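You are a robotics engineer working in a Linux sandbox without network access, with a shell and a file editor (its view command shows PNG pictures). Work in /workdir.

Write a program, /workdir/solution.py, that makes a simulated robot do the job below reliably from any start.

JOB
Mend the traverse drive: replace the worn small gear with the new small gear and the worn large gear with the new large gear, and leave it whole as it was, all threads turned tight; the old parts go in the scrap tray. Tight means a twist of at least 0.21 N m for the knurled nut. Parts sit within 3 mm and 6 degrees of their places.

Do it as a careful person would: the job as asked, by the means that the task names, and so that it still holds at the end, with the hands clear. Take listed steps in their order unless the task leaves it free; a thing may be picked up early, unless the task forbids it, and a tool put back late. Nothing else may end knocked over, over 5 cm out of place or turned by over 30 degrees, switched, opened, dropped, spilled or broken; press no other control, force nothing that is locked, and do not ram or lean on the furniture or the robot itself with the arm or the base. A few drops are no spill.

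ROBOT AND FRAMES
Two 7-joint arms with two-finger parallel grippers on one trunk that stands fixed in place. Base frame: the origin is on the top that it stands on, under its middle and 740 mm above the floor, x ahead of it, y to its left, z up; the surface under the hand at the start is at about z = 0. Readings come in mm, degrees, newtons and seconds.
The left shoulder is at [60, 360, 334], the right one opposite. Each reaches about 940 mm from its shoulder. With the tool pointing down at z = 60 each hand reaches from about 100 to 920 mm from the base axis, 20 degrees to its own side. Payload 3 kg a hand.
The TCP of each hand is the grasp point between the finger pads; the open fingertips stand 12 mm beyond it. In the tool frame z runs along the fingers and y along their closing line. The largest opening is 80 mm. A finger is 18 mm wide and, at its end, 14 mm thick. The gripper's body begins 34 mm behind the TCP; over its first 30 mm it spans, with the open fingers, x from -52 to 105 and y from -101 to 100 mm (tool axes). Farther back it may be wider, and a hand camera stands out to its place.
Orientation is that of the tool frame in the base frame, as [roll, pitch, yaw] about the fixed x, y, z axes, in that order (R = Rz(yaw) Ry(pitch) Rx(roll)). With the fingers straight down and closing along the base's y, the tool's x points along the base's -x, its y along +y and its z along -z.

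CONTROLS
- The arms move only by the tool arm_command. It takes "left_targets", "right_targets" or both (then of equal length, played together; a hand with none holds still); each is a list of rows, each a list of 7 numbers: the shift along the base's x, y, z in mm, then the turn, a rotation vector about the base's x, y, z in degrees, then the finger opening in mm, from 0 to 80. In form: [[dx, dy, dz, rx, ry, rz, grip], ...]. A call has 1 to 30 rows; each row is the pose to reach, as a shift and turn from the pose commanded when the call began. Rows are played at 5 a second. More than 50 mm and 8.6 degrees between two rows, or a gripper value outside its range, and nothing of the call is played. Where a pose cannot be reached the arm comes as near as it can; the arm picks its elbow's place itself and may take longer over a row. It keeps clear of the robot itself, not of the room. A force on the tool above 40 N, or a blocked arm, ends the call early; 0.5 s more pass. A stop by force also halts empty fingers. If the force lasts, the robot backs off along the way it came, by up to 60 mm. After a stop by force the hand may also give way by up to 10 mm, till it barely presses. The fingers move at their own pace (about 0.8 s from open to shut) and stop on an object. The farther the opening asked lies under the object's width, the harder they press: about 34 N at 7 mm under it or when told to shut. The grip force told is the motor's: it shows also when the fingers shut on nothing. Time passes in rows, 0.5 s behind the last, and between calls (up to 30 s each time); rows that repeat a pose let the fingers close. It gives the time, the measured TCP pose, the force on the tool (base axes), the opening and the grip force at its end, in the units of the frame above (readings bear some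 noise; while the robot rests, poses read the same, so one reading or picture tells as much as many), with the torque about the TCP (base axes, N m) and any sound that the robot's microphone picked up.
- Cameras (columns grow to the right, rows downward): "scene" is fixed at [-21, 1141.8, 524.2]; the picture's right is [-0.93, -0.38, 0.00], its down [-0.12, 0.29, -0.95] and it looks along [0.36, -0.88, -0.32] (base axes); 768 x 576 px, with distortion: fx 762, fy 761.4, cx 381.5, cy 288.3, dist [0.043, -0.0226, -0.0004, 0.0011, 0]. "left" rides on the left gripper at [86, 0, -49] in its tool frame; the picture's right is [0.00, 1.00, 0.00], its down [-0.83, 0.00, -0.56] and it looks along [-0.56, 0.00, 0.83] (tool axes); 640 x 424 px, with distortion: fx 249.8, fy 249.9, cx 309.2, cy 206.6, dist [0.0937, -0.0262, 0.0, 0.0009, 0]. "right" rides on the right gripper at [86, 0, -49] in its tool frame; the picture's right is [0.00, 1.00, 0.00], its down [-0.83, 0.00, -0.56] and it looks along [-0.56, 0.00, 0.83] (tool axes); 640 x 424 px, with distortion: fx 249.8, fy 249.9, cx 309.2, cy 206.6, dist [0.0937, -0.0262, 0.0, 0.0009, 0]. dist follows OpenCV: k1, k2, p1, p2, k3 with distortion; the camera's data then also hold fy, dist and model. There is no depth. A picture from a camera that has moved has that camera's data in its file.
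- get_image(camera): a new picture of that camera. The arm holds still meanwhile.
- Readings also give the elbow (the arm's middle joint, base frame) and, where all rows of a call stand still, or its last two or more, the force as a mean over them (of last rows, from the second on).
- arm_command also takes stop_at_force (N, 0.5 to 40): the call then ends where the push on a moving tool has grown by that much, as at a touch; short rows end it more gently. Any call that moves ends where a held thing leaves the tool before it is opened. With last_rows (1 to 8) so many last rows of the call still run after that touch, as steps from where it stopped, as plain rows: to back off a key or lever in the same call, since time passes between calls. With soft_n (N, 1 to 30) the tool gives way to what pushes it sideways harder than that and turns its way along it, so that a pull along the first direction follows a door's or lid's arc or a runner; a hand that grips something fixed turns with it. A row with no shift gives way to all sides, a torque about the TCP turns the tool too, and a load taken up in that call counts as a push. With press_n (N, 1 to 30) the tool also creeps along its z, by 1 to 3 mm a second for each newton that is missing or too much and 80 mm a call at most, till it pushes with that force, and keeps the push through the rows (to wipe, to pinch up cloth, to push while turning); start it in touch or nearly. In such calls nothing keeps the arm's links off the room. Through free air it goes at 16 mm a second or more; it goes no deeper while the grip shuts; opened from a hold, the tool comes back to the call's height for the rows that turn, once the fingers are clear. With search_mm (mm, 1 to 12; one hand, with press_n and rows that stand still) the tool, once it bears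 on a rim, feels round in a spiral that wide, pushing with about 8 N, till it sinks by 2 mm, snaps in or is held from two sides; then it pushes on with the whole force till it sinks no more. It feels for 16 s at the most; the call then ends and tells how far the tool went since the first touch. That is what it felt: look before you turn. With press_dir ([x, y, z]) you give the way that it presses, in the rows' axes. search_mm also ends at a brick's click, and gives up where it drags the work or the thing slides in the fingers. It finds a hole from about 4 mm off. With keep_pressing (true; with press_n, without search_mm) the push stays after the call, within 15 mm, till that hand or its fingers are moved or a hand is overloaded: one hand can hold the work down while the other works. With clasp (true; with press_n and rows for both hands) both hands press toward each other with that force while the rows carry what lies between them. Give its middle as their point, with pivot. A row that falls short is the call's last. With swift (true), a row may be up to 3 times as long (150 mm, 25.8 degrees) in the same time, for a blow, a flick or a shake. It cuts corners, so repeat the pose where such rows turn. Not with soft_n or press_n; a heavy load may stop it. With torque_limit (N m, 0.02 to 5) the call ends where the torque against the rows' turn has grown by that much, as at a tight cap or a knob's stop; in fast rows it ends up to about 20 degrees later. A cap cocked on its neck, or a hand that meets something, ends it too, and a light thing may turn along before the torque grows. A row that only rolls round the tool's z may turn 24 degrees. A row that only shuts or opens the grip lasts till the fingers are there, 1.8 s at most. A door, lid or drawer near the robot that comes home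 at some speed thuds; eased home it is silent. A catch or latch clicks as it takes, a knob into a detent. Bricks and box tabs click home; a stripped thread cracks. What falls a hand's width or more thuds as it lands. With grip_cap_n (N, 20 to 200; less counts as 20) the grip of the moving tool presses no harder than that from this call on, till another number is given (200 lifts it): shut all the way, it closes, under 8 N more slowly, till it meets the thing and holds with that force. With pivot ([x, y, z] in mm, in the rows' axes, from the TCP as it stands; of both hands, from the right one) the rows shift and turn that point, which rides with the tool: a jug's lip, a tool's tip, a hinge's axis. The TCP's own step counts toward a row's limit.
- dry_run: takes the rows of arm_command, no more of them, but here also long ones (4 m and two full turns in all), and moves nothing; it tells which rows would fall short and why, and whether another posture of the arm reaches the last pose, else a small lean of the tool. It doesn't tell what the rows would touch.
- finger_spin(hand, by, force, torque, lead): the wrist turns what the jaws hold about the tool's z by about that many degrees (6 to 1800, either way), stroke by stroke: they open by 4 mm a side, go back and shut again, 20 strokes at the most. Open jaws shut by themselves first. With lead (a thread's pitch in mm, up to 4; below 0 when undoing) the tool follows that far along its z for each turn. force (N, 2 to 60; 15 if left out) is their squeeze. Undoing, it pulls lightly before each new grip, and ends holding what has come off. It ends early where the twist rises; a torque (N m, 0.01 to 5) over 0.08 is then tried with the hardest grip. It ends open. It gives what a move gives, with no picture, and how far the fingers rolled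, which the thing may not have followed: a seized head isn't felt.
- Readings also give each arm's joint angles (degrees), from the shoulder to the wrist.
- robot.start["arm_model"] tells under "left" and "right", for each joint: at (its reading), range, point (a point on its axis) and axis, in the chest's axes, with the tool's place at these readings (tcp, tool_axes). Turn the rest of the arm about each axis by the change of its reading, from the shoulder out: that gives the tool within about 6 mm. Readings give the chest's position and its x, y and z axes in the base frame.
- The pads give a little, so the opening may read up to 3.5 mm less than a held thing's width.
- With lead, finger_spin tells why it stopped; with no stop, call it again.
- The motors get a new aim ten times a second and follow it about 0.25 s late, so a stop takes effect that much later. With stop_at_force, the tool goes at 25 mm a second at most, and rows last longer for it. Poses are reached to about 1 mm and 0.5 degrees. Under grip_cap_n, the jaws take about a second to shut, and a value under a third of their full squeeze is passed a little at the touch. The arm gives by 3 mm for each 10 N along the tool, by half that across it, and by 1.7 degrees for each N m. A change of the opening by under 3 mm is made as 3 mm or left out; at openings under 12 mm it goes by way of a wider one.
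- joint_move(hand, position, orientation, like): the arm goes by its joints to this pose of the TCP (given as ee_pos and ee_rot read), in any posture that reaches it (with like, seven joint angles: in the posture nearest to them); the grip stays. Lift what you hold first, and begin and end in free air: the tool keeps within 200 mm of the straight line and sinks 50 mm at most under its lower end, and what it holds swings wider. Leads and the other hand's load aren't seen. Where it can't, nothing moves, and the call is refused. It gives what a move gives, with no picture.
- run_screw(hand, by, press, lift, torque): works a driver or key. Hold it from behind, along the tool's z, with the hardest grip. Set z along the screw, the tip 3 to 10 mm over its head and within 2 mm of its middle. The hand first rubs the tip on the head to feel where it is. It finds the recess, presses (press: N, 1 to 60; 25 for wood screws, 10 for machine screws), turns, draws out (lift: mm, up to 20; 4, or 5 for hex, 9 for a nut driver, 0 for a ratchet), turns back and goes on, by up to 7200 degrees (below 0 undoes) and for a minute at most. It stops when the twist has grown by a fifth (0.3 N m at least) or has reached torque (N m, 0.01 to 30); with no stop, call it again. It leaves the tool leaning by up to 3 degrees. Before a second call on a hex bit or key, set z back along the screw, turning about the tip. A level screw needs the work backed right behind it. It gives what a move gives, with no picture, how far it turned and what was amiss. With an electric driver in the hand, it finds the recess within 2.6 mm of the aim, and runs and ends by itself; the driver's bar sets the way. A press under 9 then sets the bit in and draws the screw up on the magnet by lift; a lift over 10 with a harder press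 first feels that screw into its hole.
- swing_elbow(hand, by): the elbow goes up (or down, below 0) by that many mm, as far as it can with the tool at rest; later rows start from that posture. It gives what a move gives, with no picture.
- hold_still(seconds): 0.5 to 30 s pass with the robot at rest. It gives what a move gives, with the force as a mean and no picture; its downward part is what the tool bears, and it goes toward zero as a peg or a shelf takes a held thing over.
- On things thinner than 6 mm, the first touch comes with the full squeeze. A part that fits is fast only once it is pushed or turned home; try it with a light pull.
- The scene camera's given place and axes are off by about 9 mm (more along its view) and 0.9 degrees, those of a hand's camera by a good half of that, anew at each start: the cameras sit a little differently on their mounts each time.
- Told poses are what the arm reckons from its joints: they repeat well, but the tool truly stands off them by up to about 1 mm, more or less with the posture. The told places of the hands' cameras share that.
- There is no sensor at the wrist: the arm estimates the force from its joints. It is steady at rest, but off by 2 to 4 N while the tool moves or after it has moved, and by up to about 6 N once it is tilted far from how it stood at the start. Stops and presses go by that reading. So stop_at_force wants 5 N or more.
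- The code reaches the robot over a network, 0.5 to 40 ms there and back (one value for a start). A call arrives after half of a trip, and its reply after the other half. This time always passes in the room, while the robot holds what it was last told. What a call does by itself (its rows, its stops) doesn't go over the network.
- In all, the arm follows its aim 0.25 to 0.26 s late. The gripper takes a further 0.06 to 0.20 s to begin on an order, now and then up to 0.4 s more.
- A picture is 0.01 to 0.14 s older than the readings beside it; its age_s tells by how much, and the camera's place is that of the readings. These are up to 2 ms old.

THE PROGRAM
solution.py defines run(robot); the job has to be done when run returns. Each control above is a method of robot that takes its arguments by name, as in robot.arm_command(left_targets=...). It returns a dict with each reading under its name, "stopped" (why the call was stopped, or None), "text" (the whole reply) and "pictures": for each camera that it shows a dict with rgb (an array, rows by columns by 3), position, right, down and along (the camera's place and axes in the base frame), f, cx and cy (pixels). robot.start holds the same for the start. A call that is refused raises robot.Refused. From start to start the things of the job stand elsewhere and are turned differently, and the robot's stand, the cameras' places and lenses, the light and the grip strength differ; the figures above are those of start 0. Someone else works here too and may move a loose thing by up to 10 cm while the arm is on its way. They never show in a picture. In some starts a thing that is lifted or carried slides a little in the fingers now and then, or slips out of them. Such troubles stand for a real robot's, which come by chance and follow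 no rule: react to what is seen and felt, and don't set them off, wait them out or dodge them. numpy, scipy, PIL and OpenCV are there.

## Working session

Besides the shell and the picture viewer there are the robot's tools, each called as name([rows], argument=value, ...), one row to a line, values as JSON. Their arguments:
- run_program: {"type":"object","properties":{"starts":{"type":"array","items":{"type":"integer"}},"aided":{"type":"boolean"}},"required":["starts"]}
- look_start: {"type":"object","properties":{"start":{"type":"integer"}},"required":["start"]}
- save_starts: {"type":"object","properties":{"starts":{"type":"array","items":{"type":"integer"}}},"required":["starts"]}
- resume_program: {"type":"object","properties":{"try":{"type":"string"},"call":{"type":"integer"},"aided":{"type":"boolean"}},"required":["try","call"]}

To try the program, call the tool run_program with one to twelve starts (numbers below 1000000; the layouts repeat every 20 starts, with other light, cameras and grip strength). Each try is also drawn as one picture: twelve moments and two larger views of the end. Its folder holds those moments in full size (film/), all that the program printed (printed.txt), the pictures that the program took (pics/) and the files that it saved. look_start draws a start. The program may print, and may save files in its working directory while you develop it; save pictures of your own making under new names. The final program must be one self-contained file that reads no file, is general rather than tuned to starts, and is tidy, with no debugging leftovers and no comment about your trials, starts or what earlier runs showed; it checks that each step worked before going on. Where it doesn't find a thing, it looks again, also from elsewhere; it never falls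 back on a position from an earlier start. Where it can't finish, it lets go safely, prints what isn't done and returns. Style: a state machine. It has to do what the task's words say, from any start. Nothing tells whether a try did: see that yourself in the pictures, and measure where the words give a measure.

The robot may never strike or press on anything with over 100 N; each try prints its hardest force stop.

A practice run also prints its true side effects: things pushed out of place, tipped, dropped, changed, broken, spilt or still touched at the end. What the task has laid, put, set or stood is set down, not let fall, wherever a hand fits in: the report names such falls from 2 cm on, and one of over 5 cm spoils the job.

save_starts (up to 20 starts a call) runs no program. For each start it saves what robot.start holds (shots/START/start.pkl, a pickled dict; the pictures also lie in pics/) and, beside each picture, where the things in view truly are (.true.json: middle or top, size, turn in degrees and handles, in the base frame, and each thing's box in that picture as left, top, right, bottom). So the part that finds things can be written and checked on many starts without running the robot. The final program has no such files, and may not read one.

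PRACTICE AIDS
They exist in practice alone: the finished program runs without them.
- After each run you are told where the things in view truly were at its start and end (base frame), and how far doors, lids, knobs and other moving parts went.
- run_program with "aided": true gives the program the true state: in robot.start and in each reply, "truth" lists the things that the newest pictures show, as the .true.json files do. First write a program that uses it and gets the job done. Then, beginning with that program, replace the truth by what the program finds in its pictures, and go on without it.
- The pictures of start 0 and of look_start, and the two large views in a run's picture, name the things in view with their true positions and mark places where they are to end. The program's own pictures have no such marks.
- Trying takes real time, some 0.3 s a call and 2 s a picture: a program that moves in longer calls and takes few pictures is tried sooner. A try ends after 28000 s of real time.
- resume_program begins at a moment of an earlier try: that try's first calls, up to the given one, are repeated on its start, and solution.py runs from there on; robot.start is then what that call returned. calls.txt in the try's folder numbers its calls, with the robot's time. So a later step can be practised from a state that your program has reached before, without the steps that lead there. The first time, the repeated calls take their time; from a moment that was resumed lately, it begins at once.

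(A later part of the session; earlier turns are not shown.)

```bash
cd /workdir && cat build.sh && wc -l src/*.py && cat src/a_core.py src/b_view.py
```

```text
#!/bin/sh
cd /workdir
if [ "$1" = final ]; then cat src/*.py > solution.py; else cat src/*.py dev/hooks.py $1 > solution.py; fi
python -m py_compile solution.py && wc -l solution.py
  222 src/a_core.py
  251 src/b_view.py
  112 src/c_parts.py
  180 src/d_find.py
  122 src/e_bench.py
  281 src/f_hand.py
  523 src/g_job.py
 1691 total
"""Mends the traverse drive: swaps the two worn gears for the new ones and closes the drive again.

Lengths are in mm, angles in degrees, forces in N, all in the robot's base frame unless a name says otherwise.
"""
import contextlib
import copy
import itertools
from dataclasses import dataclass, replace
from enum import Enum, auto

import cv2
import numpy as np
from scipy.ndimage import binary_fill_holes
from scipy.optimize import least_squares, minimize
from scipy.spatial import cKDTree
from scipy.spatial.transform import Rotation

# ---------------------------------------------------------------- geometry

UP = np.array([0.0, 0.0, 1.0])


def turn(rotvec):
    return Rotation.from_rotvec(np.asarray(rotvec, float), degrees=True).as_matrix()


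def rotvec_of(matrix):
    return Rotation.from_matrix(matrix).as_rotvec(degrees=True)


def yawed(angle):
    return turn([0, 0, angle])


def wrap(angle):
    return (angle + 180) % 360 - 180


def bearing(vector):
    return float(np.degrees(np.arctan2(vector[1], vector[0])))


def apart(a, b):
    """Distance of two places as seen from above."""
    return float(np.hypot(a[0] - b[0], a[1] - b[1]))


def leaning_to(axis):
    """The least rotation that takes the vertical to the given axis."""
    pivot = np.cross(UP, axis)
    angle = np.degrees(np.arctan2(np.linalg.norm(pivot), axis[2]))
    return turn(pivot / np.linalg.norm(pivot) * angle if np.linalg.norm(pivot) > 1e-9 else [angle, 0, 0])


def pointing_down(heading, tilt=0.0):
    """Tool axes with the camera on the side of the heading; a tilt leans the body away from that side."""
    return yawed(heading) @ turn([180, 0, 0]) @ turn([0, tilt, 0])


def heading_of(tool_axes):
    return bearing(tool_axes[:, 1]) + 90


class Pose:
    def __init__(self, p=(0, 0, 0), R=None):
        self.p = np.array(p, float)
        self.R = np.eye(3) if R is None else R

    def __call__(self, points):
        return np.asarray(points, float) @ self.R.T + self.p

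    def __mul__(self, other):
        return Pose(self(other.p), self.R @ other.R)

    def inv(self):
        return Pose(-self.R.T @ self.p, self.R.T)

    def shifted(self, by):
        return Pose(self.p + by, self.R)

    def at_height(self, z):
        return Pose([self.p[0], self.p[1], z], self.R)

    def nudged(self, step):
        """Shifted by step[:3] and turned about its own origin by step[3:]."""
        return Pose(self.p + step[:3], turn(step[3:]) @ self.R)

    def is_near(self, other, distance, angle):
        return np.linalg.norm(self.p - other.p) < distance and np.linalg.norm(rotvec_of(self.R @ other.R.T)) < angle

    @property
    def axis(self):
        return self.R[:, 2]

    @property
    def tilt(self):
        return float(np.degrees(np.arccos(np.clip(self.R[2, 2], -1, 1))))

    @property
    def yaw(self):
        return bearing(self.R[:, 0])


class Box:
    def __init__(self, xs, ys, zs, margin=0.0):
        spans = np.array([xs, ys, zs], float)
        self.middle, self.half = spans.mean(1), np.abs(spans[:, 1] - spans[:, 0]) / 2 + margin

    def distance(self, points):
        excess = np.abs(points - self.middle) - self.half
        return np.linalg.norm(np.maximum(excess, 0), axis=-1) + np.minimum(excess.max(-1), 0)

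    def skin(self, pitch):
        lines = [np.linspace(m - h, m + h, int(2 * h / pitch) + 2) for m, h in zip(self.middle, self.half)]
        points = np.array(list(itertools.product(*lines)))
        return points[self.distance(points) > -1e-6]


class Cylinder:
    def __init__(self, radius, zs, x=0.0, y=0.0):
        self.radius, self.middle, self.half = radius, np.array([x, y, np.mean(zs)]), abs(zs[1] - zs[0]) / 2

    def distance(self, points):
        q = points - self.middle
        across, along = np.hypot(q[..., 0], q[..., 1]) - self.radius, np.abs(q[..., 2]) - self.half
        return np.hypot(np.maximum(across, 0), np.maximum(along, 0)) + np.minimum(np.maximum(across, along), 0)

    def skin(self, pitch):
        angles = np.linspace(0, 2 * np.pi, int(2 * np.pi * self.radius / pitch) + 8, endpoint=False)
        heights = np.linspace(-self.half, self.half, int(2 * self.half / pitch) + 2)
        return self.middle + [[self.radius * np.cos(a), self.radius * np.sin(a), z] for z in heights for a in angles]


class Placed:
    """A solid at a pose."""

    def __init__(self, solid, pose):
        self.solid, self.pose, self.back = solid, pose, pose.inv()

    def distance(self, points):
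        return self.solid.distance(self.back(points))

    def skin(self, pitch):
        return self.pose(self.solid.skin(pitch))


@dataclass
class Edge:
    """A line on a thing at which a colour channel falls in the outward direction."""
    points: np.ndarray
    along: np.ndarray
    outward: np.ndarray
    channel: str
    weight: float = 1.0
    outline: bool = False  # shows only where the wall under it faces away from the camera

    def placed(self, pose):
        return replace(self, points=pose(self.points), along=self.along @ pose.R.T, outward=self.outward @ pose.R.T)


def circle(radius, z, channel, x=0.0, y=0.0, count=24, hole=False, **rest):
    angles = np.linspace(0, 2 * np.pi, count, endpoint=False)
    radial = np.c_[np.cos(angles), np.sin(angles), np.zeros(count)]
    return Edge(radial * radius + [x, y, z], np.cross(UP, radial), -radial if hole else radial, channel, **rest)


def rectangle(xs, ys, z, channel, count=6, **rest):
    corners = np.array([[xs[0], ys[0], z], [xs[1], ys[0], z], [xs[1], ys[1], z], [xs[0], ys[1], z]], float)
    shares = np.linspace(0.15, 0.85, count)[:, None]
    sides = [(a, b - a) for a, b in zip(corners, np.roll(corners, -1, 0))]
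    along = np.vstack([np.tile(d / np.linalg.norm(d), (count, 1)) for _, d in sides])
    return Edge(np.vstack([a + shares * d for a, d in sides]), along, np.cross(along, UP), channel, **rest)


@dataclass
class Patch:
    """Points on a thing that have a colour, or (with a weight below 0) points beside it that don't."""
    points: np.ndarray
    colour: str
    weight: float = 1.0

    def placed(self, pose):
        return replace(self, points=pose(self.points))


def ring(radius, z, x=0.0, y=0.0, count=12):
    return circle(radius, z, "", x, y, count).points


def frame(xs, ys, z, count=7):
    return rectangle(xs, ys, z, "", count).points


class Shape:
    """What a thing looks like and the room it takes, in its own frame."""

    def __init__(self, solids, edges=(), patches=()):
        self.solids, self.edges, self.patches = list(solids), list(edges), list(patches)
        self._skins = {}

    def distance(self, points):
        return np.min([solid.distance(points) for solid in self.solids], axis=0)

    def skins(self, pitch):
        """Points spread over the surface of each solid."""
        if pitch not in self._skins:
            self._skins[pitch] = [solid.skin(pitch) for solid in self.solids]
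        return self._skins[pitch]

    def skin(self, pitch):
        return np.vstack(self.skins(pitch))

    def joined(self, others):
        """This shape with others, each given with its pose."""
        whole = Shape(self.solids, self.edges, self.patches)
        for shape, pose in others:
            whole.solids += [Placed(solid, pose) for solid in shape.solids]
            whole.edges += [edge.placed(pose) for edge in shape.edges]
            whole.patches += [patch.placed(pose) for patch in shape.patches]
        return whole


# ---------------------------------------------------------------- pictures

TABLE_RGB = np.array([100.0, 130.0, 170.0])
CHANNELS = {"light": [0.4, 0.5, 0.1], "red": [1, -0.5, -0.5], "yellow": [0.5, 0.5, -1], "teal": [-1, 1, 0],
            "grey": [1, -1, 0], "brown": [1.2, 1.2, -1.8]}
COLOURS = {  # spans of red over blue and of red over green, and the least brightness
    "table": ((0.36, 0.77), (0.55, 0.89), 30), "white": ((0.8, 1.09), (0.86, 1.05), 70),
    "wood": ((1.12, 1.6), (1.0, 1.25), 70), "teal": ((0.0, 0.35), (0.0, 0.48), 30),
    "red": ((2.2, 999), (2.1, 999), 25), "yellow": ((2.2, 999), (0.9, 1.32), 60),
    "brown": ((2.0, 999), (1.1, 2.0), 25)}


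def tool_pose(reading, side):
    angles = Rotation.from_euler("xyz", reading[side + "_ee_rot"], degrees=True)
    return Pose(reading[side + "_ee_pos"], angles.as_matrix())


class View:
    """A hand camera's picture, balanced on the table's colour, with where it was taken from."""

    def __init__(self, picture, tool, opening, mount):
        self.tool, self.opening, self.mount = tool, opening, mount
        axes = Rotation.from_matrix(np.column_stack([picture[k] for k in ("right", "down", "along")]))
        self.told = Pose(picture["position"], axes.as_matrix())
        self.focal = np.array([picture["f"], picture.get("fy", picture["f"])], float)
        self.centre = np.array([picture["cx"], picture["cy"]], float)
        self.lens = np.array(picture.get("dist", np.zeros(5)), float)
        rgb = cv2.GaussianBlur(np.asarray(picture["rgb"], np.float32), (0, 0), 0.7)
        red, green, blue = (rgb[..., k] + 1 for k in range(3))
        table = (red > 0.4 * blue) & (red < 0.85 * blue) & (green > 0.62 * blue) & (green < 0.93 * blue) & (blue > 50)
        self.rgb = rgb * (TABLE_RGB / np.median(rgb[table], axis=0) if table.sum() > 2000 else 1)
        self.rgb = self.rgb.astype(np.float32)
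        self.size = np.array(rgb.shape[1::-1])
        self._channels, self._masks = {}, {}
        self.place_camera(mount)

    def place_camera(self, mount):
        """Takes the camera to sit off its told place by the given pose."""
        self.mount, self.camera = mount, self.told * mount
        self.hidden = self.cover(finger_shape(self.opening), self.tool, margin=3)

    def without(self, things, margin=3):
        """This view with some things blanked out, each given as shape and pose."""
        view = copy.copy(self)
        for shape, pose in things:
            view.hidden = view.hidden | self.cover(shape, pose, margin)
        return view

    def from_tool(self):
        """This view with the tool's frame in place of the base frame."""
        view = copy.copy(self)
        view.camera = self.tool.inv() * self.camera
        return view

    def channel(self, name):
        if name not in self._channels:
            self._channels[name] = self.rgb @ np.array(CHANNELS[name], np.float32)
        return self._channels[name]

    def mask(self, colour):
        if colour not in self._masks:
            over_blue, over_green, least = COLOURS[colour]
            red, green, blue = (self.rgb[..., k] + 2 for k in range(3))
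            self._masks[colour] = ((over_blue[0] * blue < red) & (red < over_blue[1] * blue)
                                   & (over_green[0] * green < red) & (red < over_green[1] * green)
                                   & (self.rgb.max(-1) > least)).astype(np.float32)
        return self._masks[colour]

    def project(self, points, camera=None):
        q = (camera or self.camera).inv()(points)
        xy = q[..., :2] / np.maximum(q[..., 2:], 1.0)
        x, y = xy[..., 0], xy[..., 1]
        r2 = np.minimum(x * x + y * y, 3.0)
        k1, k2, p1, p2, k3 = self.lens
        scale = 1 + r2 * (k1 + r2 * (k2 + r2 * k3))
        bent = np.stack([x * scale + 2 * p1 * x * y + p2 * (r2 + 2 * x * x),
                         y * scale + p1 * (r2 + 2 * y * y) + 2 * p2 * x * y], -1)
        return np.clip(bent * self.focal + self.centre, -3000, 3000)

    def on_plane(self, pixel, z):
        """The point at that height which the pixel shows."""
        matrix = np.array([[self.focal[0], 0, self.centre[0]], [0, self.focal[1], self.centre[1]], [0, 0, 1]])
        xy = cv2.undistortPoints(np.array([[pixel]], float), matrix, self.lens)[0, 0]
        ray = self.camera.R @ np.r_[xy, 1]
        return self.camera.p + ray * (z - self.camera.p[2]) / min(ray[2], -1e-3)

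    def scale_at(self, point):
        """Pixels to the mm."""
        return self.focal[0] / max(self.camera.inv()(point)[2], 10.0)

    def sample(self, image, pixels):
        flat = np.asarray(pixels, np.float32).reshape(-1, 2)
        rows = np.resize(flat, (len(flat) // 512 + 1, 512, 2))
        values = cv2.remap(image, rows, None, cv2.INTER_LINEAR, borderMode=cv2.BORDER_REPLICATE)
        return values.reshape(-1, *image.shape[2:])[:len(flat)].reshape(pixels.shape[:-1] + image.shape[2:])

    def shows(self, pixels):
        """Which pixels lie in the picture and are not hidden."""
        inside = np.all((pixels > 2) & (pixels < self.size - 3), axis=-1)
        return inside & (self.sample(self.hidden, pixels) == 0)

    def cover(self, shape, pose, margin=0):
        """The mask of the pixels that a shape covers."""
        mask = np.zeros(self.size[::-1], np.uint8)
        for skin in shape.skins(25.0):
            points = pose(skin)
            points = points[self.camera.inv()(points)[:, 2] > 15]
            if len(points) > 2:
                cv2.fillConvexPoly(mask, cv2.convexHull(np.round(self.project(points)).astype(np.int32)), 1)
        return cv2.dilate(mask, np.ones((2 * margin + 1,) * 2, np.uint8)) if margin else mask


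class Trace:
    """The edges of a shape that one view can show, and where the picture has them."""

    def __init__(self, view, shape, pose):
        self.view = view
        eye = pose.inv()(view.camera.p)
        stack = {k: np.vstack([getattr(e, k) for e in shape.edges]) for k in ("points", "along", "outward")}
        owner = np.concatenate([[k] * len(e.points) for k, e in enumerate(shape.edges)])
        to_eye = eye - stack["points"]
        to_eye /= np.linalg.norm(to_eye, axis=1, keepdims=True)
        sight = stack["points"][:, None] + to_eye[:, None] * np.geomspace(2.5, 70, 16)[:, None]
        keep = (to_eye[:, 2] > 0.15) & (shape.distance(sight).min(1) > 0.2)
        facing = np.sum(to_eye * stack["outward"], 1) > 0.03
        keep &= ~(np.array([e.outline for e in shape.edges])[owner] & facing)
        keep &= view.shows(view.project(pose(stack["points"])))
        self.points, along, outward, self.owner = (a[keep] for a in (*stack.values(), owner))
        self.pixels = view.project(pose(self.points))
        tangent = view.project(pose(self.points + 0.2 * along)) - self.pixels
        self.normal = tangent[:, ::-1] * [1, -1] / (np.linalg.norm(tangent, axis=1, keepdims=True) + 1e-9)
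        side = view.project(pose(self.points + 0.2 * outward)) - self.pixels
        self.normal *= np.where(np.sum(side * self.normal, 1) < 0, -1, 1)[:, None]
        self.channels = np.array([e.channel for e in shape.edges])[self.owner]
        self.weight = np.array([e.weight for e in shape.edges])[self.owner]
        self.found = self.strength = None

    def fall(self, pixels):
        """How much each point's channel falls across the edge, at pixels[point, ...]."""
        fall = np.zeros(pixels.shape[:-1], np.float32)
        normal = self.normal.reshape((-1,) + (1,) * (pixels.ndim - 2) + (2,))
        for name in set(self.channels):
            rows, image = self.channels == name, self.view.channel(name)
            fall[rows] = (self.view.sample(image, pixels[rows] - normal[rows])
                          - self.view.sample(image, pixels[rows] + normal[rows]))
        return fall

    def slide(self, reach):
        """Shifts the whole trace in the picture to where it fits best, and tells how well it does."""
        if not len(self.points):
            return 0.0
        steps = np.arange(-reach, reach + 0.1, 1.5)
        shifts = np.array(list(itertools.product(steps, steps)))
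        score = self.weight @ np.tanh(self.fall(self.pixels[:, None] + shifts) / 25)
        self.pixels = self.pixels + shifts[score.argmax()]
        return float(score.max() / self.weight.sum())

    def snap(self, reach):
        """Looks for each point's edge along its normal."""
        steps = np.arange(-reach - 0.5, reach + 0.6, 0.5)
        fall = self.fall(self.pixels[:, None] + steps[:, None] * self.normal[:, None])
        peak = (fall[:, 1:-1] >= fall[:, :-2]) & (fall[:, 1:-1] > fall[:, 2:])
        best = np.argmax(peak * fall[:, 1:-1] * np.exp(-0.5 * (steps[1:-1] / reach) ** 2), axis=1)
        rows = np.arange(len(best))
        before, top, after = (fall[rows, best + k] for k in range(3))
        offset = steps[best + 1] + np.clip(0.25 * (before - after) / np.minimum(before - 2 * top + after, -1e-6), -1, 1)
        self.found = self.pixels + offset[:, None] * self.normal
        self.strength = np.where(peak[rows, best], np.clip((top - 3) / 15, 0, 1), 0)

    def misses(self, pose, camera=None):
        return np.sum((self.view.project(pose(self.points), camera) - self.found) * self.normal, 1)

    def residuals(self, pose, camera=None):
        return self.misses(pose, camera) * self.strength * np.sqrt(self.weight)

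    def support(self, pose):
        """The weight of the points whose edge lies where the pose puts it."""
        return float(np.sum(self.weight * self.strength * (np.abs(self.misses(pose)) < 1.0)))


def solve(residuals, count):
    """The parameters that make the residuals least; gross ones count for little."""
    def softened(x):
        measured, priors = residuals(x)
        return np.r_[np.sign(measured) * 0.7 * np.sqrt(np.log1p((measured / 0.7) ** 2)), priors]
    return least_squares(softened, np.zeros(count), method="lm", max_nfev=12 * count).x


def fit(shape, pose, views, spread, slide=0.0, reaches=(4, 2.5, 1.5)):
    """Fits a shape's edges to views. spread: how far (x, y, z, three turns) may lie off the pose; 0 holds one fast.

    Gives the pose and the share of the edges in sight that agree with it.
    """
    free, spread, step = np.flatnonzero(spread), np.array(spread, float), np.zeros(6)

    def stepped(x):
        total = step.copy()
        total[free] += x
        return total

    def residuals(x):
        total = stepped(x)
        at = pose.nudged(total)
        return np.concatenate([trace.residuals(at) for trace in traces]), total[free] / spread[free]

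    for round_, reach in enumerate(reaches):
        traces = [trace for trace in (Trace(v, shape, pose.nudged(step)) for v in views) if len(trace.points) > 5]
        if not traces:
            return pose, 0.0
        for trace in traces:
            if slide and round_ == 0:
                trace.slide(slide)
            trace.snap(reach)
        if len(free):
            step = stepped(solve(residuals, len(free)))
    pose = pose.nudged(step)
    least = 0.4 * sum(edge.weight * len(edge.points) for edge in shape.edges)
    return pose, sum(t.support(pose) for t in traces) / sum(max(t.weight.sum(), least) for t in traces)


def best_fit(shape, seeds, views, spread, slide):
    """The best of the fits from several first guesses; an earlier guess wins a near tie."""
    fits = [fit(shape, seed, views, spread, slide=slide) for seed in seeds]
    return next(entry for entry in fits if entry[1] > max(support for _, support in fits) - 0.04)


def calibrate(shape, pose, views):
    """Finds how a camera truly sits on its mount, and the place of a thing on the table, from views all round it."""
    state = np.zeros(9)

    def unpack(x):
        return Pose().nudged(x[:6]), pose.nudged(np.r_[x[6:8], 0, 0, 0, x[8]])

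    def residuals(x):
        mount, at = unpack(state + x)
        priors = (state + x) / [5, 5, 5, 0.5, 0.5, 0.5, 20, 20, 5]
        return np.concatenate([t.residuals(at, t.view.told * mount) for t in traces]), priors

    for slide, reach in ((21, 5), (6, 4), (0, 2.5), (0, 1.5)):
        traces = [Trace(view, shape, unpack(state)[1]) for view in views]
        for trace in traces:
            if slide:
                trace.slide(slide)
            trace.snap(reach)
        state = state + solve(residuals, 9)
        mount, at = unpack(state)
        for view in views:
            view.place_camera(mount)
    return mount, at, min(t.support(at) / max(t.weight.sum(), 1) for t in traces)
```

```bash
cd /workdir && cat src/c_parts.py src/d_find.py
```

```text
# ---------------------------------------------------------------- the things
# The drive's frame lies on the table under its middle, with y toward the pinion's end.

STUD_Y, SMALL_Y, LARGE_Y, PINION_Y = 94.0, 11.7, -34.5, 46.0
GEAR_Z, BRIDGE_Z, NUT_Z = 18.0, 44.0, 51.0  # where the undersides rest
SHAFT_TOP, STUD_TOP = 52.0, 66.0
THREAD_PITCH, THREAD_LENGTH = 1.25, 8.5

PLATE = Shape(
    [Box((-48, 48), (-122, 122), (0, 13.5)), Cylinder(16, (18, 28), y=PINION_Y), Cylinder(8, (28, 42), y=PINION_Y)]
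    + [Cylinder(4, (14, SHAFT_TOP - 2), y=y) for y in (SMALL_Y, LARGE_Y, PINION_Y)]
    + [solid for y in (STUD_Y, -STUD_Y) for solid in (Cylinder(11, (14, 44), y=y), Cylinder(4, (44, STUD_TOP), y=y))],
    [circle(5, 14.5, "grey", x, y, count=12) for x in (-36, 36) for y in (-107.9, 107.9)]
    + [rectangle((-44, -28), (59.9, 79.9), 14.5, "yellow"),
       rectangle((-47.8, 47.8), (-121.7, 121.7), 11, "teal", count=10, weight=0.3, outline=True)],
    [Patch(np.array([[x, y, 14] for x in (-43, 43) for y in range(-96, 49, 16)], float), "teal"),
     Patch(ring(4, 14, -36, 70, 4), "yellow"), Patch(frame((-58, 58), (-132, 132), 7), "teal", -0.5)])

TRAY = Shape(
    [Box((s * 87, s * 95), (-75, 75), (0, 35)) for s in (-1, 1)]
    + [Box((-95, 95), (s * 67, s * 75), (0, 35)) for s in (-1, 1)],
    [rectangle((-94.6, 94.6), (-74.6, 74.6), 34.4, "red", count=10, outline=True),
     rectangle((-94.8, 94.8), (-74.8, 74.8), 0.5, "red", count=10)],
    [Patch(frame((-92, 92), (-72, 72), 35), "red"), Patch(frame((-92, 92), (-72, 72), 2), "red"),
     Patch(frame((-101, 101), (-81, 81), 35), "red", -0.5), Patch(frame((-101, 101), (-81, 81), 0), "red", -0.5)])
TRAY_FLOOR = 4.0

BOARD = Shape(
    [Box((-85, 85), (-50, 50), (0, 12)), Cylinder(3.5, (12, 24), x=-40), Cylinder(3.5, (12, 24), x=40)],
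    patches=[Patch(frame((-82, 82), (-47, 47), 12), "wood"), Patch(frame((-88, 88), (-53, 53), 12), "wood", -0.5)])

LEAFLET_LEAN = Pose(R=turn([0, 27, 0]))  # its frame lies at the middle of its foot, with x behind it
LEAFLET_ROOM = Shape([Placed(Box((0, 6), (-210, 210), (12, 300), margin=12), LEAFLET_LEAN),
                      Box((0, 193), (-210, 210), (0, 4)), Box((135, 193), (-210, 210), (0, 265), margin=12)])
LEAFLET = Shape(
    [Placed(Box((0, 6), (-210, 210), (18, 300)), LEAFLET_LEAN), Box((15, 193), (-210, 210), (0, 4)),
     Box((135, 193), (-210, 210), (0, 265))],
    patches=[Patch(LEAFLET_LEAN([[0, y, 9] for y in range(-200, 201, 25)]
                                + [[0, y, z] for y in (-202, 202) for z in range(30, 151, 20)]), "white"),
             Patch(np.array([[-9, y, 0] for y in range(-200, 201, 25)], float), "white", -1),
             Patch(LEAFLET_LEAN([[0, y, z] for y in (-220, 220) for z in range(10, 131, 20)]), "white", -1)])


@dataclass
class Grip:
    at: tuple  # where on the part the TCP goes
    width: float  # between the jaws

    @property
    def opening(self):
        """Of the jaws when they go round the part."""
        return self.width + 16


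@dataclass
class Kind:
    """A sort of part. Its frame lies at the middle of its underside."""
    shape: Shape
    colour: str
    radius: float  # of the coloured disc by which it is spotted
    height: float
    grip: Grip
    rim: Grip = None  # by which a round part is taken when it has tipped over
    held_shape: Shape = None  # if only some of its edges show well between the fingers

    @property
    def is_round(self):
        return self.rim is not None


def gear_kind(root, colour, channel):
    solids = [Cylinder(root - 0.5, (0, 9.7)), Cylinder(root + 3, (0, 7)), Cylinder(9.3, (9.7, 23))]
    bore, hub = circle(4.25, 23.3, channel, count=16, hole=True, weight=2), circle(9.75, 23.3, channel)
    patches = [Patch(ring(root - 3.5, 10), colour), Patch(ring(7, 23.3, count=6), colour)]
    return Kind(Shape(solids, [bore, hub, circle(root, 10, channel, count=48)], patches), colour, root + 1, 23.3,
                Grip((0, 0, 24), 19.0), Grip((0, 0, 5), 2 * root + 6),
                held_shape=Shape(solids, [bore, circle(root + 0.3, 10, channel, count=48)]))


NEW_SMALL, NEW_LARGE = (gear_kind(root, "white", "light") for root in (17.7, 23.6))
WORN_SMALL, WORN_LARGE = (gear_kind(root, "brown", "brown") for root in (17.7, 23.6))

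NUT = Kind(
    Shape([Cylinder(14.2, (6.5, 15)), Cylinder(9, (0.5, 5))],
          [circle(14.7, 15.65, "red", count=32, outline=True), circle(4.6, 16, "red", count=16, hole=True),
           circle(14.87, 6, "red", count=32), circle(10, 0, "red", count=32)],
          [Patch(ring(10, 16), "red")]),
    "red", 15.0, 15.7, Grip((0, 0, 15), 29.0), Grip((0, 0, 11), 29.0))

KNOB_Y = -11.5
BRIDGE = Kind(
    Shape([Box((-16, 16), (-110, 110), (0, 6.8)), Box((-9, 9), (KNOB_Y - 10, KNOB_Y + 10), (7, 26))],
          [circle(4.6, 7.35, "light", y=y, count=12, hole=True) for y in (SMALL_Y, LARGE_Y, PINION_Y, STUD_Y, -STUD_Y)]
          + [rectangle((-13.9, 13.9), (60.3, 77.9), 7.35, "yellow"),
             rectangle((-16.2, 16.2), (-110, 110), 7.35, "light", count=10, weight=0.5)],
          [Patch(ring(6, 7, y=69, count=8), "yellow"), Patch(frame((-12, 12), (-106, 106), 7), "table", -0.5),
           Patch(frame((-22, 22), (-116, 116), 3), "table", 0.25)]),
    "yellow", 9.0, 26.0, Grip((0, KNOB_Y, 22), 20.0))


def finger_shape(opening):
    """The two fingers, in the tool's frame."""
    inner = opening / 2
    return Shape([Box((-half, half), (s * (inner + near), s * (inner + far)), zs) for s in (-1, 1)
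                  for half, near, far, zs in ((9, -1, 14, (-10, 12)), (10, 7, 20, (-24, -8)), (11, 10, 27, (-45, -22)))])


GRIPPER_BODY = Shape([  # the hand, the box on its back, the camera, its stalk and the wrist
    Box((-34, 34), (-107, 107), (-165, -34)), Box((-55, -30), (-28, 28), (-105, -41)),
    Box((68, 109), (-21, 21), (-82, -33)), Box((30, 90), (-10, 10), (-118, -56)), Cylinder(72, (-330, -115))])


# ---------------------------------------------------------------- finding things


def match(shape, views, guess, reach, yaws):
    """Lays a shape's colour patches over views, near a guessed pose. Gives the best pose and a score up to 1."""
    centre, yaws, best = guess.p, guess.yaw + np.array(yaws, float), -1.0
    yaw_step = yaws[1] - yaws[0] if len(yaws) > 1 else 0.0
    count = int(np.clip(reach / 4, 4, 12))
    for _ in range(3):
        steps = np.linspace(-reach, reach, 2 * count + 1)
        places = centre + np.array([[x, y, 0] for x in steps for y in steps])
        turns = np.array([yawed(yaw) for yaw in yaws])
        scores, seen = np.zeros((2, len(yaws), len(places)))
        for patch in shape.patches:
            points = np.einsum("tij,pj->tpi", turns, patch.points)[:, None] + places[:, None]
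            for view in views:
                pixels = view.project(points)
                shown = view.shows(pixels)
                scores += patch.weight * np.sum(shown * (2 * view.sample(view.mask(patch.colour), pixels) - 1), -1)
                seen += abs(patch.weight) * shown.sum(-1)
        scores /= max(seen.max(), 0.5 * sum(abs(patch.weight) * len(patch.points) for patch in shape.patches))
        k, j = np.unravel_index(scores.argmax(), scores.shape)
        centre, yaw, best = places[j], yaws[k], float(scores.max())
        reach, count, yaw_step = 1.4 * reach / count, 4, yaw_step / 3
        yaws = yaw + yaw_step * np.arange(-3, 4)
    return Pose(centre, yawed(yaw)), best


def blobs(view, colour, z, areas):
    """The middles of the blobs of a colour whose area at that height lies in a span."""
    mask = cv2.morphologyEx(view.mask(colour).astype(np.uint8), cv2.MORPH_OPEN, np.ones((3, 3), np.uint8))
    mask = cv2.morphologyEx(mask & (view.hidden == 0), cv2.MORPH_CLOSE, np.ones((9, 9), np.uint8))
    _, _, stats, middles = cv2.connectedComponentsWithStats(mask)
    for area, middle in zip(stats[1:, cv2.CC_STAT_AREA], middles[1:]):
        point = view.on_plane(middle, z)
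        if areas[0] < area / view.scale_at(point) ** 2 < areas[1] and on_bench(point):
            yield point


def on_bench(point):
    return -20 < point[0] < 780 and abs(point[1]) < 640


def locate(shape, views, colour, z, areas, reach, yaws, least=0.4):
    """The pose of a large thing that stands on the table, or None."""
    seeds = []
    for point in (point for view in views for point in blobs(view, colour, z, areas)):
        if all(apart(point, seed) > reach / 2 for seed in seeds):
            seeds.append(point)
    found = [match(shape, views, Pose([*seed[:2], 0]), reach, yaws) for seed in seeds]
    pose, score = max(found, key=lambda entry: entry[1], default=(None, 0))
    return pose if score > least else None


def coloured_share(shape, pose, view):
    """The share of a shape's patches in sight that have their colour."""
    hits = []
    for patch in (patch for patch in shape.patches if patch.weight > 0.5):
        pixels = view.project(pose(patch.points))
        hits += list(view.sample(view.mask(patch.colour), pixels)[view.shows(pixels)])
    return float(np.mean(hits)) if len(hits) > 2 else 0.0


def discs(view, kind):
    """The pixels at the middle of the patches that have about a part's colour and size."""
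    mask = view.mask(kind.colour).astype(np.uint8) & (view.hidden == 0)
    mask = cv2.morphologyEx(mask, cv2.MORPH_CLOSE, np.ones((3, 3), np.uint8))
    _, labels, stats, middles = cv2.connectedComponentsWithStats(1 - mask, connectivity=4)
    for label, (area, middle) in enumerate(zip(stats[1:, cv2.CC_STAT_AREA], middles[1:]), 1):
        if area < 12 or area < 250 * view.scale_at(view.on_plane(middle, 12)) ** 2:  # a bore or a shadow
            mask[labels == label] = 1
    depth = cv2.distanceTransform(mask, cv2.DIST_L2, 5)
    for _ in range(12):
        row, column = np.unravel_index(depth.argmax(), depth.shape)
        pixels = float(depth[row, column])
        if pixels < 3:
            return
        cv2.circle(depth, (int(column), int(row)), int(1.7 * pixels) + 1, 0, cv2.FILLED)
        point = view.on_plane((column, row), 12)
        if 0.35 < pixels / view.scale_at(point) / kind.radius < 1.7 and on_bench(point):
            yield column, row


LEANS = [np.eye(3)] + [yawed(way) @ turn([0, tilt, 0]) @ yawed(-way)
                       for tilt, ways in ((15, 6), (28, 10)) for way in np.arange(ways) * 360 / ways]


def sightings(kind, view):
    """The poses at which a view seems to show a loose part, each with its share of agreeing edges."""
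    found = []
    for pixel in discs(view, kind):
        if kind.is_round:
            seeds = [Pose(view.on_plane(pixel, z + 11) - 11 * lean[:, 2], lean)
                     for z, leans in (*((z, LEANS[:1]) for z in (0, 13, 28, 51)), (9, LEANS[1:])) for lean in leans]
            seeds = sorted(seeds, key=lambda seed: -Trace(view, kind.shape, seed).slide(6))[:3]
        else:
            mark = view.on_plane(pixel, 7) * [1, 1, 0]
            ways = [Pose(mark - yawed(yaw) @ [0, 69, 0], yawed(yaw)) for yaw in range(0, 360, 20)]
            seeds = [max((match(kind.shape, [view], way, 14, (-7, 0, 7)) for way in ways), key=lambda m: m[1])[0]]
        fits = [fit(kind.shape, seed, [view], (15, 15, 6, 10, 10, 0 if kind.is_round else 5), slide=6) for seed in seeds]
        pose, support = max(fits, key=lambda entry: entry[1] - (entry[0].tilt + entry[0].p[2]) / 400)
        found.append((pose, support * min(1.0, coloured_share(kind.shape, pose, view) / 0.6)))
    return found


class Outline:
    """How a round part shows in one view, about a point."""

    def __init__(self, view, kind, point):
        self.view, self.kind = view, kind
        half = int(2.2 * kind.radius * view.scale_at(point)) + 4
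        self.corner = np.round(view.project(point)) - half
        grid = self.corner + np.stack(np.meshgrid(*[np.arange(2 * half + 1)] * 2), -1)
        self.shown = view.shows(grid)
        self.mask = binary_fill_holes(view.sample(view.mask(kind.colour), grid) > 0.5) & self.shown
        light = view.sample(view.rgb, grid).max(-1)
        self.dark = np.clip(2.4 - 3 * light / (np.median(light[self.mask]) if self.mask.any() else 1), 0, 1)
        self.border = np.ones((2 * int(3 * view.scale_at(point)) + 3,) * 2, np.uint8)

    def sight_line(self):
        """The way from the camera to the blob in the middle."""
        _, _, stats, middles = cv2.connectedComponentsWithStats(self.mask.astype(np.uint8))
        half = len(self.mask) // 2
        weights = stats[1:, cv2.CC_STAT_AREA] / (1 + (np.linalg.norm(middles[1:] - half, axis=1) / half / 0.3) ** 4)
        middle = middles[1 + weights.argmax()] if len(weights) else half
        line = self.view.on_plane(self.corner + middle, 0) - self.view.camera.p
        return line / np.linalg.norm(line)

    def score(self, pose):
        """About 1 if the part at that pose covers just its colour, with its bore where the picture is dark."""
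        cover = np.zeros(self.mask.shape, np.uint8)
        for skin in self.kind.shape.skins(10.0):
            pixels = np.round((self.view.project(pose(skin)) - self.corner) * 16).astype(np.int32)
            cv2.fillConvexPoly(cover, cv2.convexHull(pixels), 1, cv2.LINE_8, 4)
        inside, near = (cover > 0) & self.shown, cv2.dilate(cover, self.border) > 0
        overlap = np.sum(inside & self.mask) / max(np.sum(inside | (near & self.mask)), 0.6 * cover.sum(), 1)
        eye = pose.inv()(self.view.camera.p)
        bore = self.view.project(pose(ring(3, self.kind.height * (eye[2] > 0), count=6))) - self.corner
        return overlap + 0.3 * abs(eye[2]) / np.linalg.norm(eye) * (self.view.sample(self.dark, bore).mean() - 0.7)


ATTITUDES = [yawed(137.5 * k) @ turn([0, np.degrees(np.arccos(1 - k / 45)), 0]) for k in range(91)]


def fit_outline(kind, views, point):
    """The pose of a round part that lies near a point, whichever way up, and how well the views agree with it."""
    across, target = np.diag([1e-4, 1e-4, 0.02]), np.array([1e-4, 1e-4, 0.02]) * point
    for view in views:
        line = Outline(view, kind, point).sight_line()
        off_line = np.eye(3) - np.outer(line, line)
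        across, target = across + off_line, target + off_line @ view.camera.p
    middle = np.linalg.solve(across, target)
    outlines = [Outline(view, kind, middle) for view in views]

    def pose_at(x, attitude):
        axes = attitude @ turn([4 * x[3], 4 * x[4], 0])
        return Pose(middle + x[:3] - 8.5 * axes[:, 2], axes)

    def cost(x, attitude):
        pose = pose_at(x, attitude)
        lowest = pose(kind.shape.skin(10.0))[:, 2].min()
        unlikely = max(-1 - lowest, 0) / 30 + np.clip(lowest - 1, 0, 5) / 250  # sunk into the table, or above it
        return unlikely - np.mean([outline.score(pose) for outline in outlines])

    seeds = []
    for attitude in sorted(ATTITUDES, key=lambda attitude: cost(np.zeros(5), attitude)):
        if len(seeds) < 5 and all(attitude[:, 2] @ seed[:, 2] < 0.75 for seed in seeds):
            seeds.append(attitude)
    options = {"initial_simplex": 2 * np.eye(6, 5, -1), "maxfev": 160, "xatol": 0.2, "fatol": 0.002}
    fits = [(minimize(cost, np.zeros(5), (seed,), "Nelder-Mead", options=options), seed) for seed in seeds]
    best, seed = min(fits, key=lambda entry: entry[0].fun)
    pose = pose_at(best.x, seed)
    return Pose(pose.p, leaning_to(pose.axis)), -best.fun


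def tipped_sightings(kind, view):
    """Like sightings, for a round part that may lie any way up."""
    return [fit_outline(kind, [view], view.on_plane(pixel, 15)) for pixel in discs(view, kind)]
```

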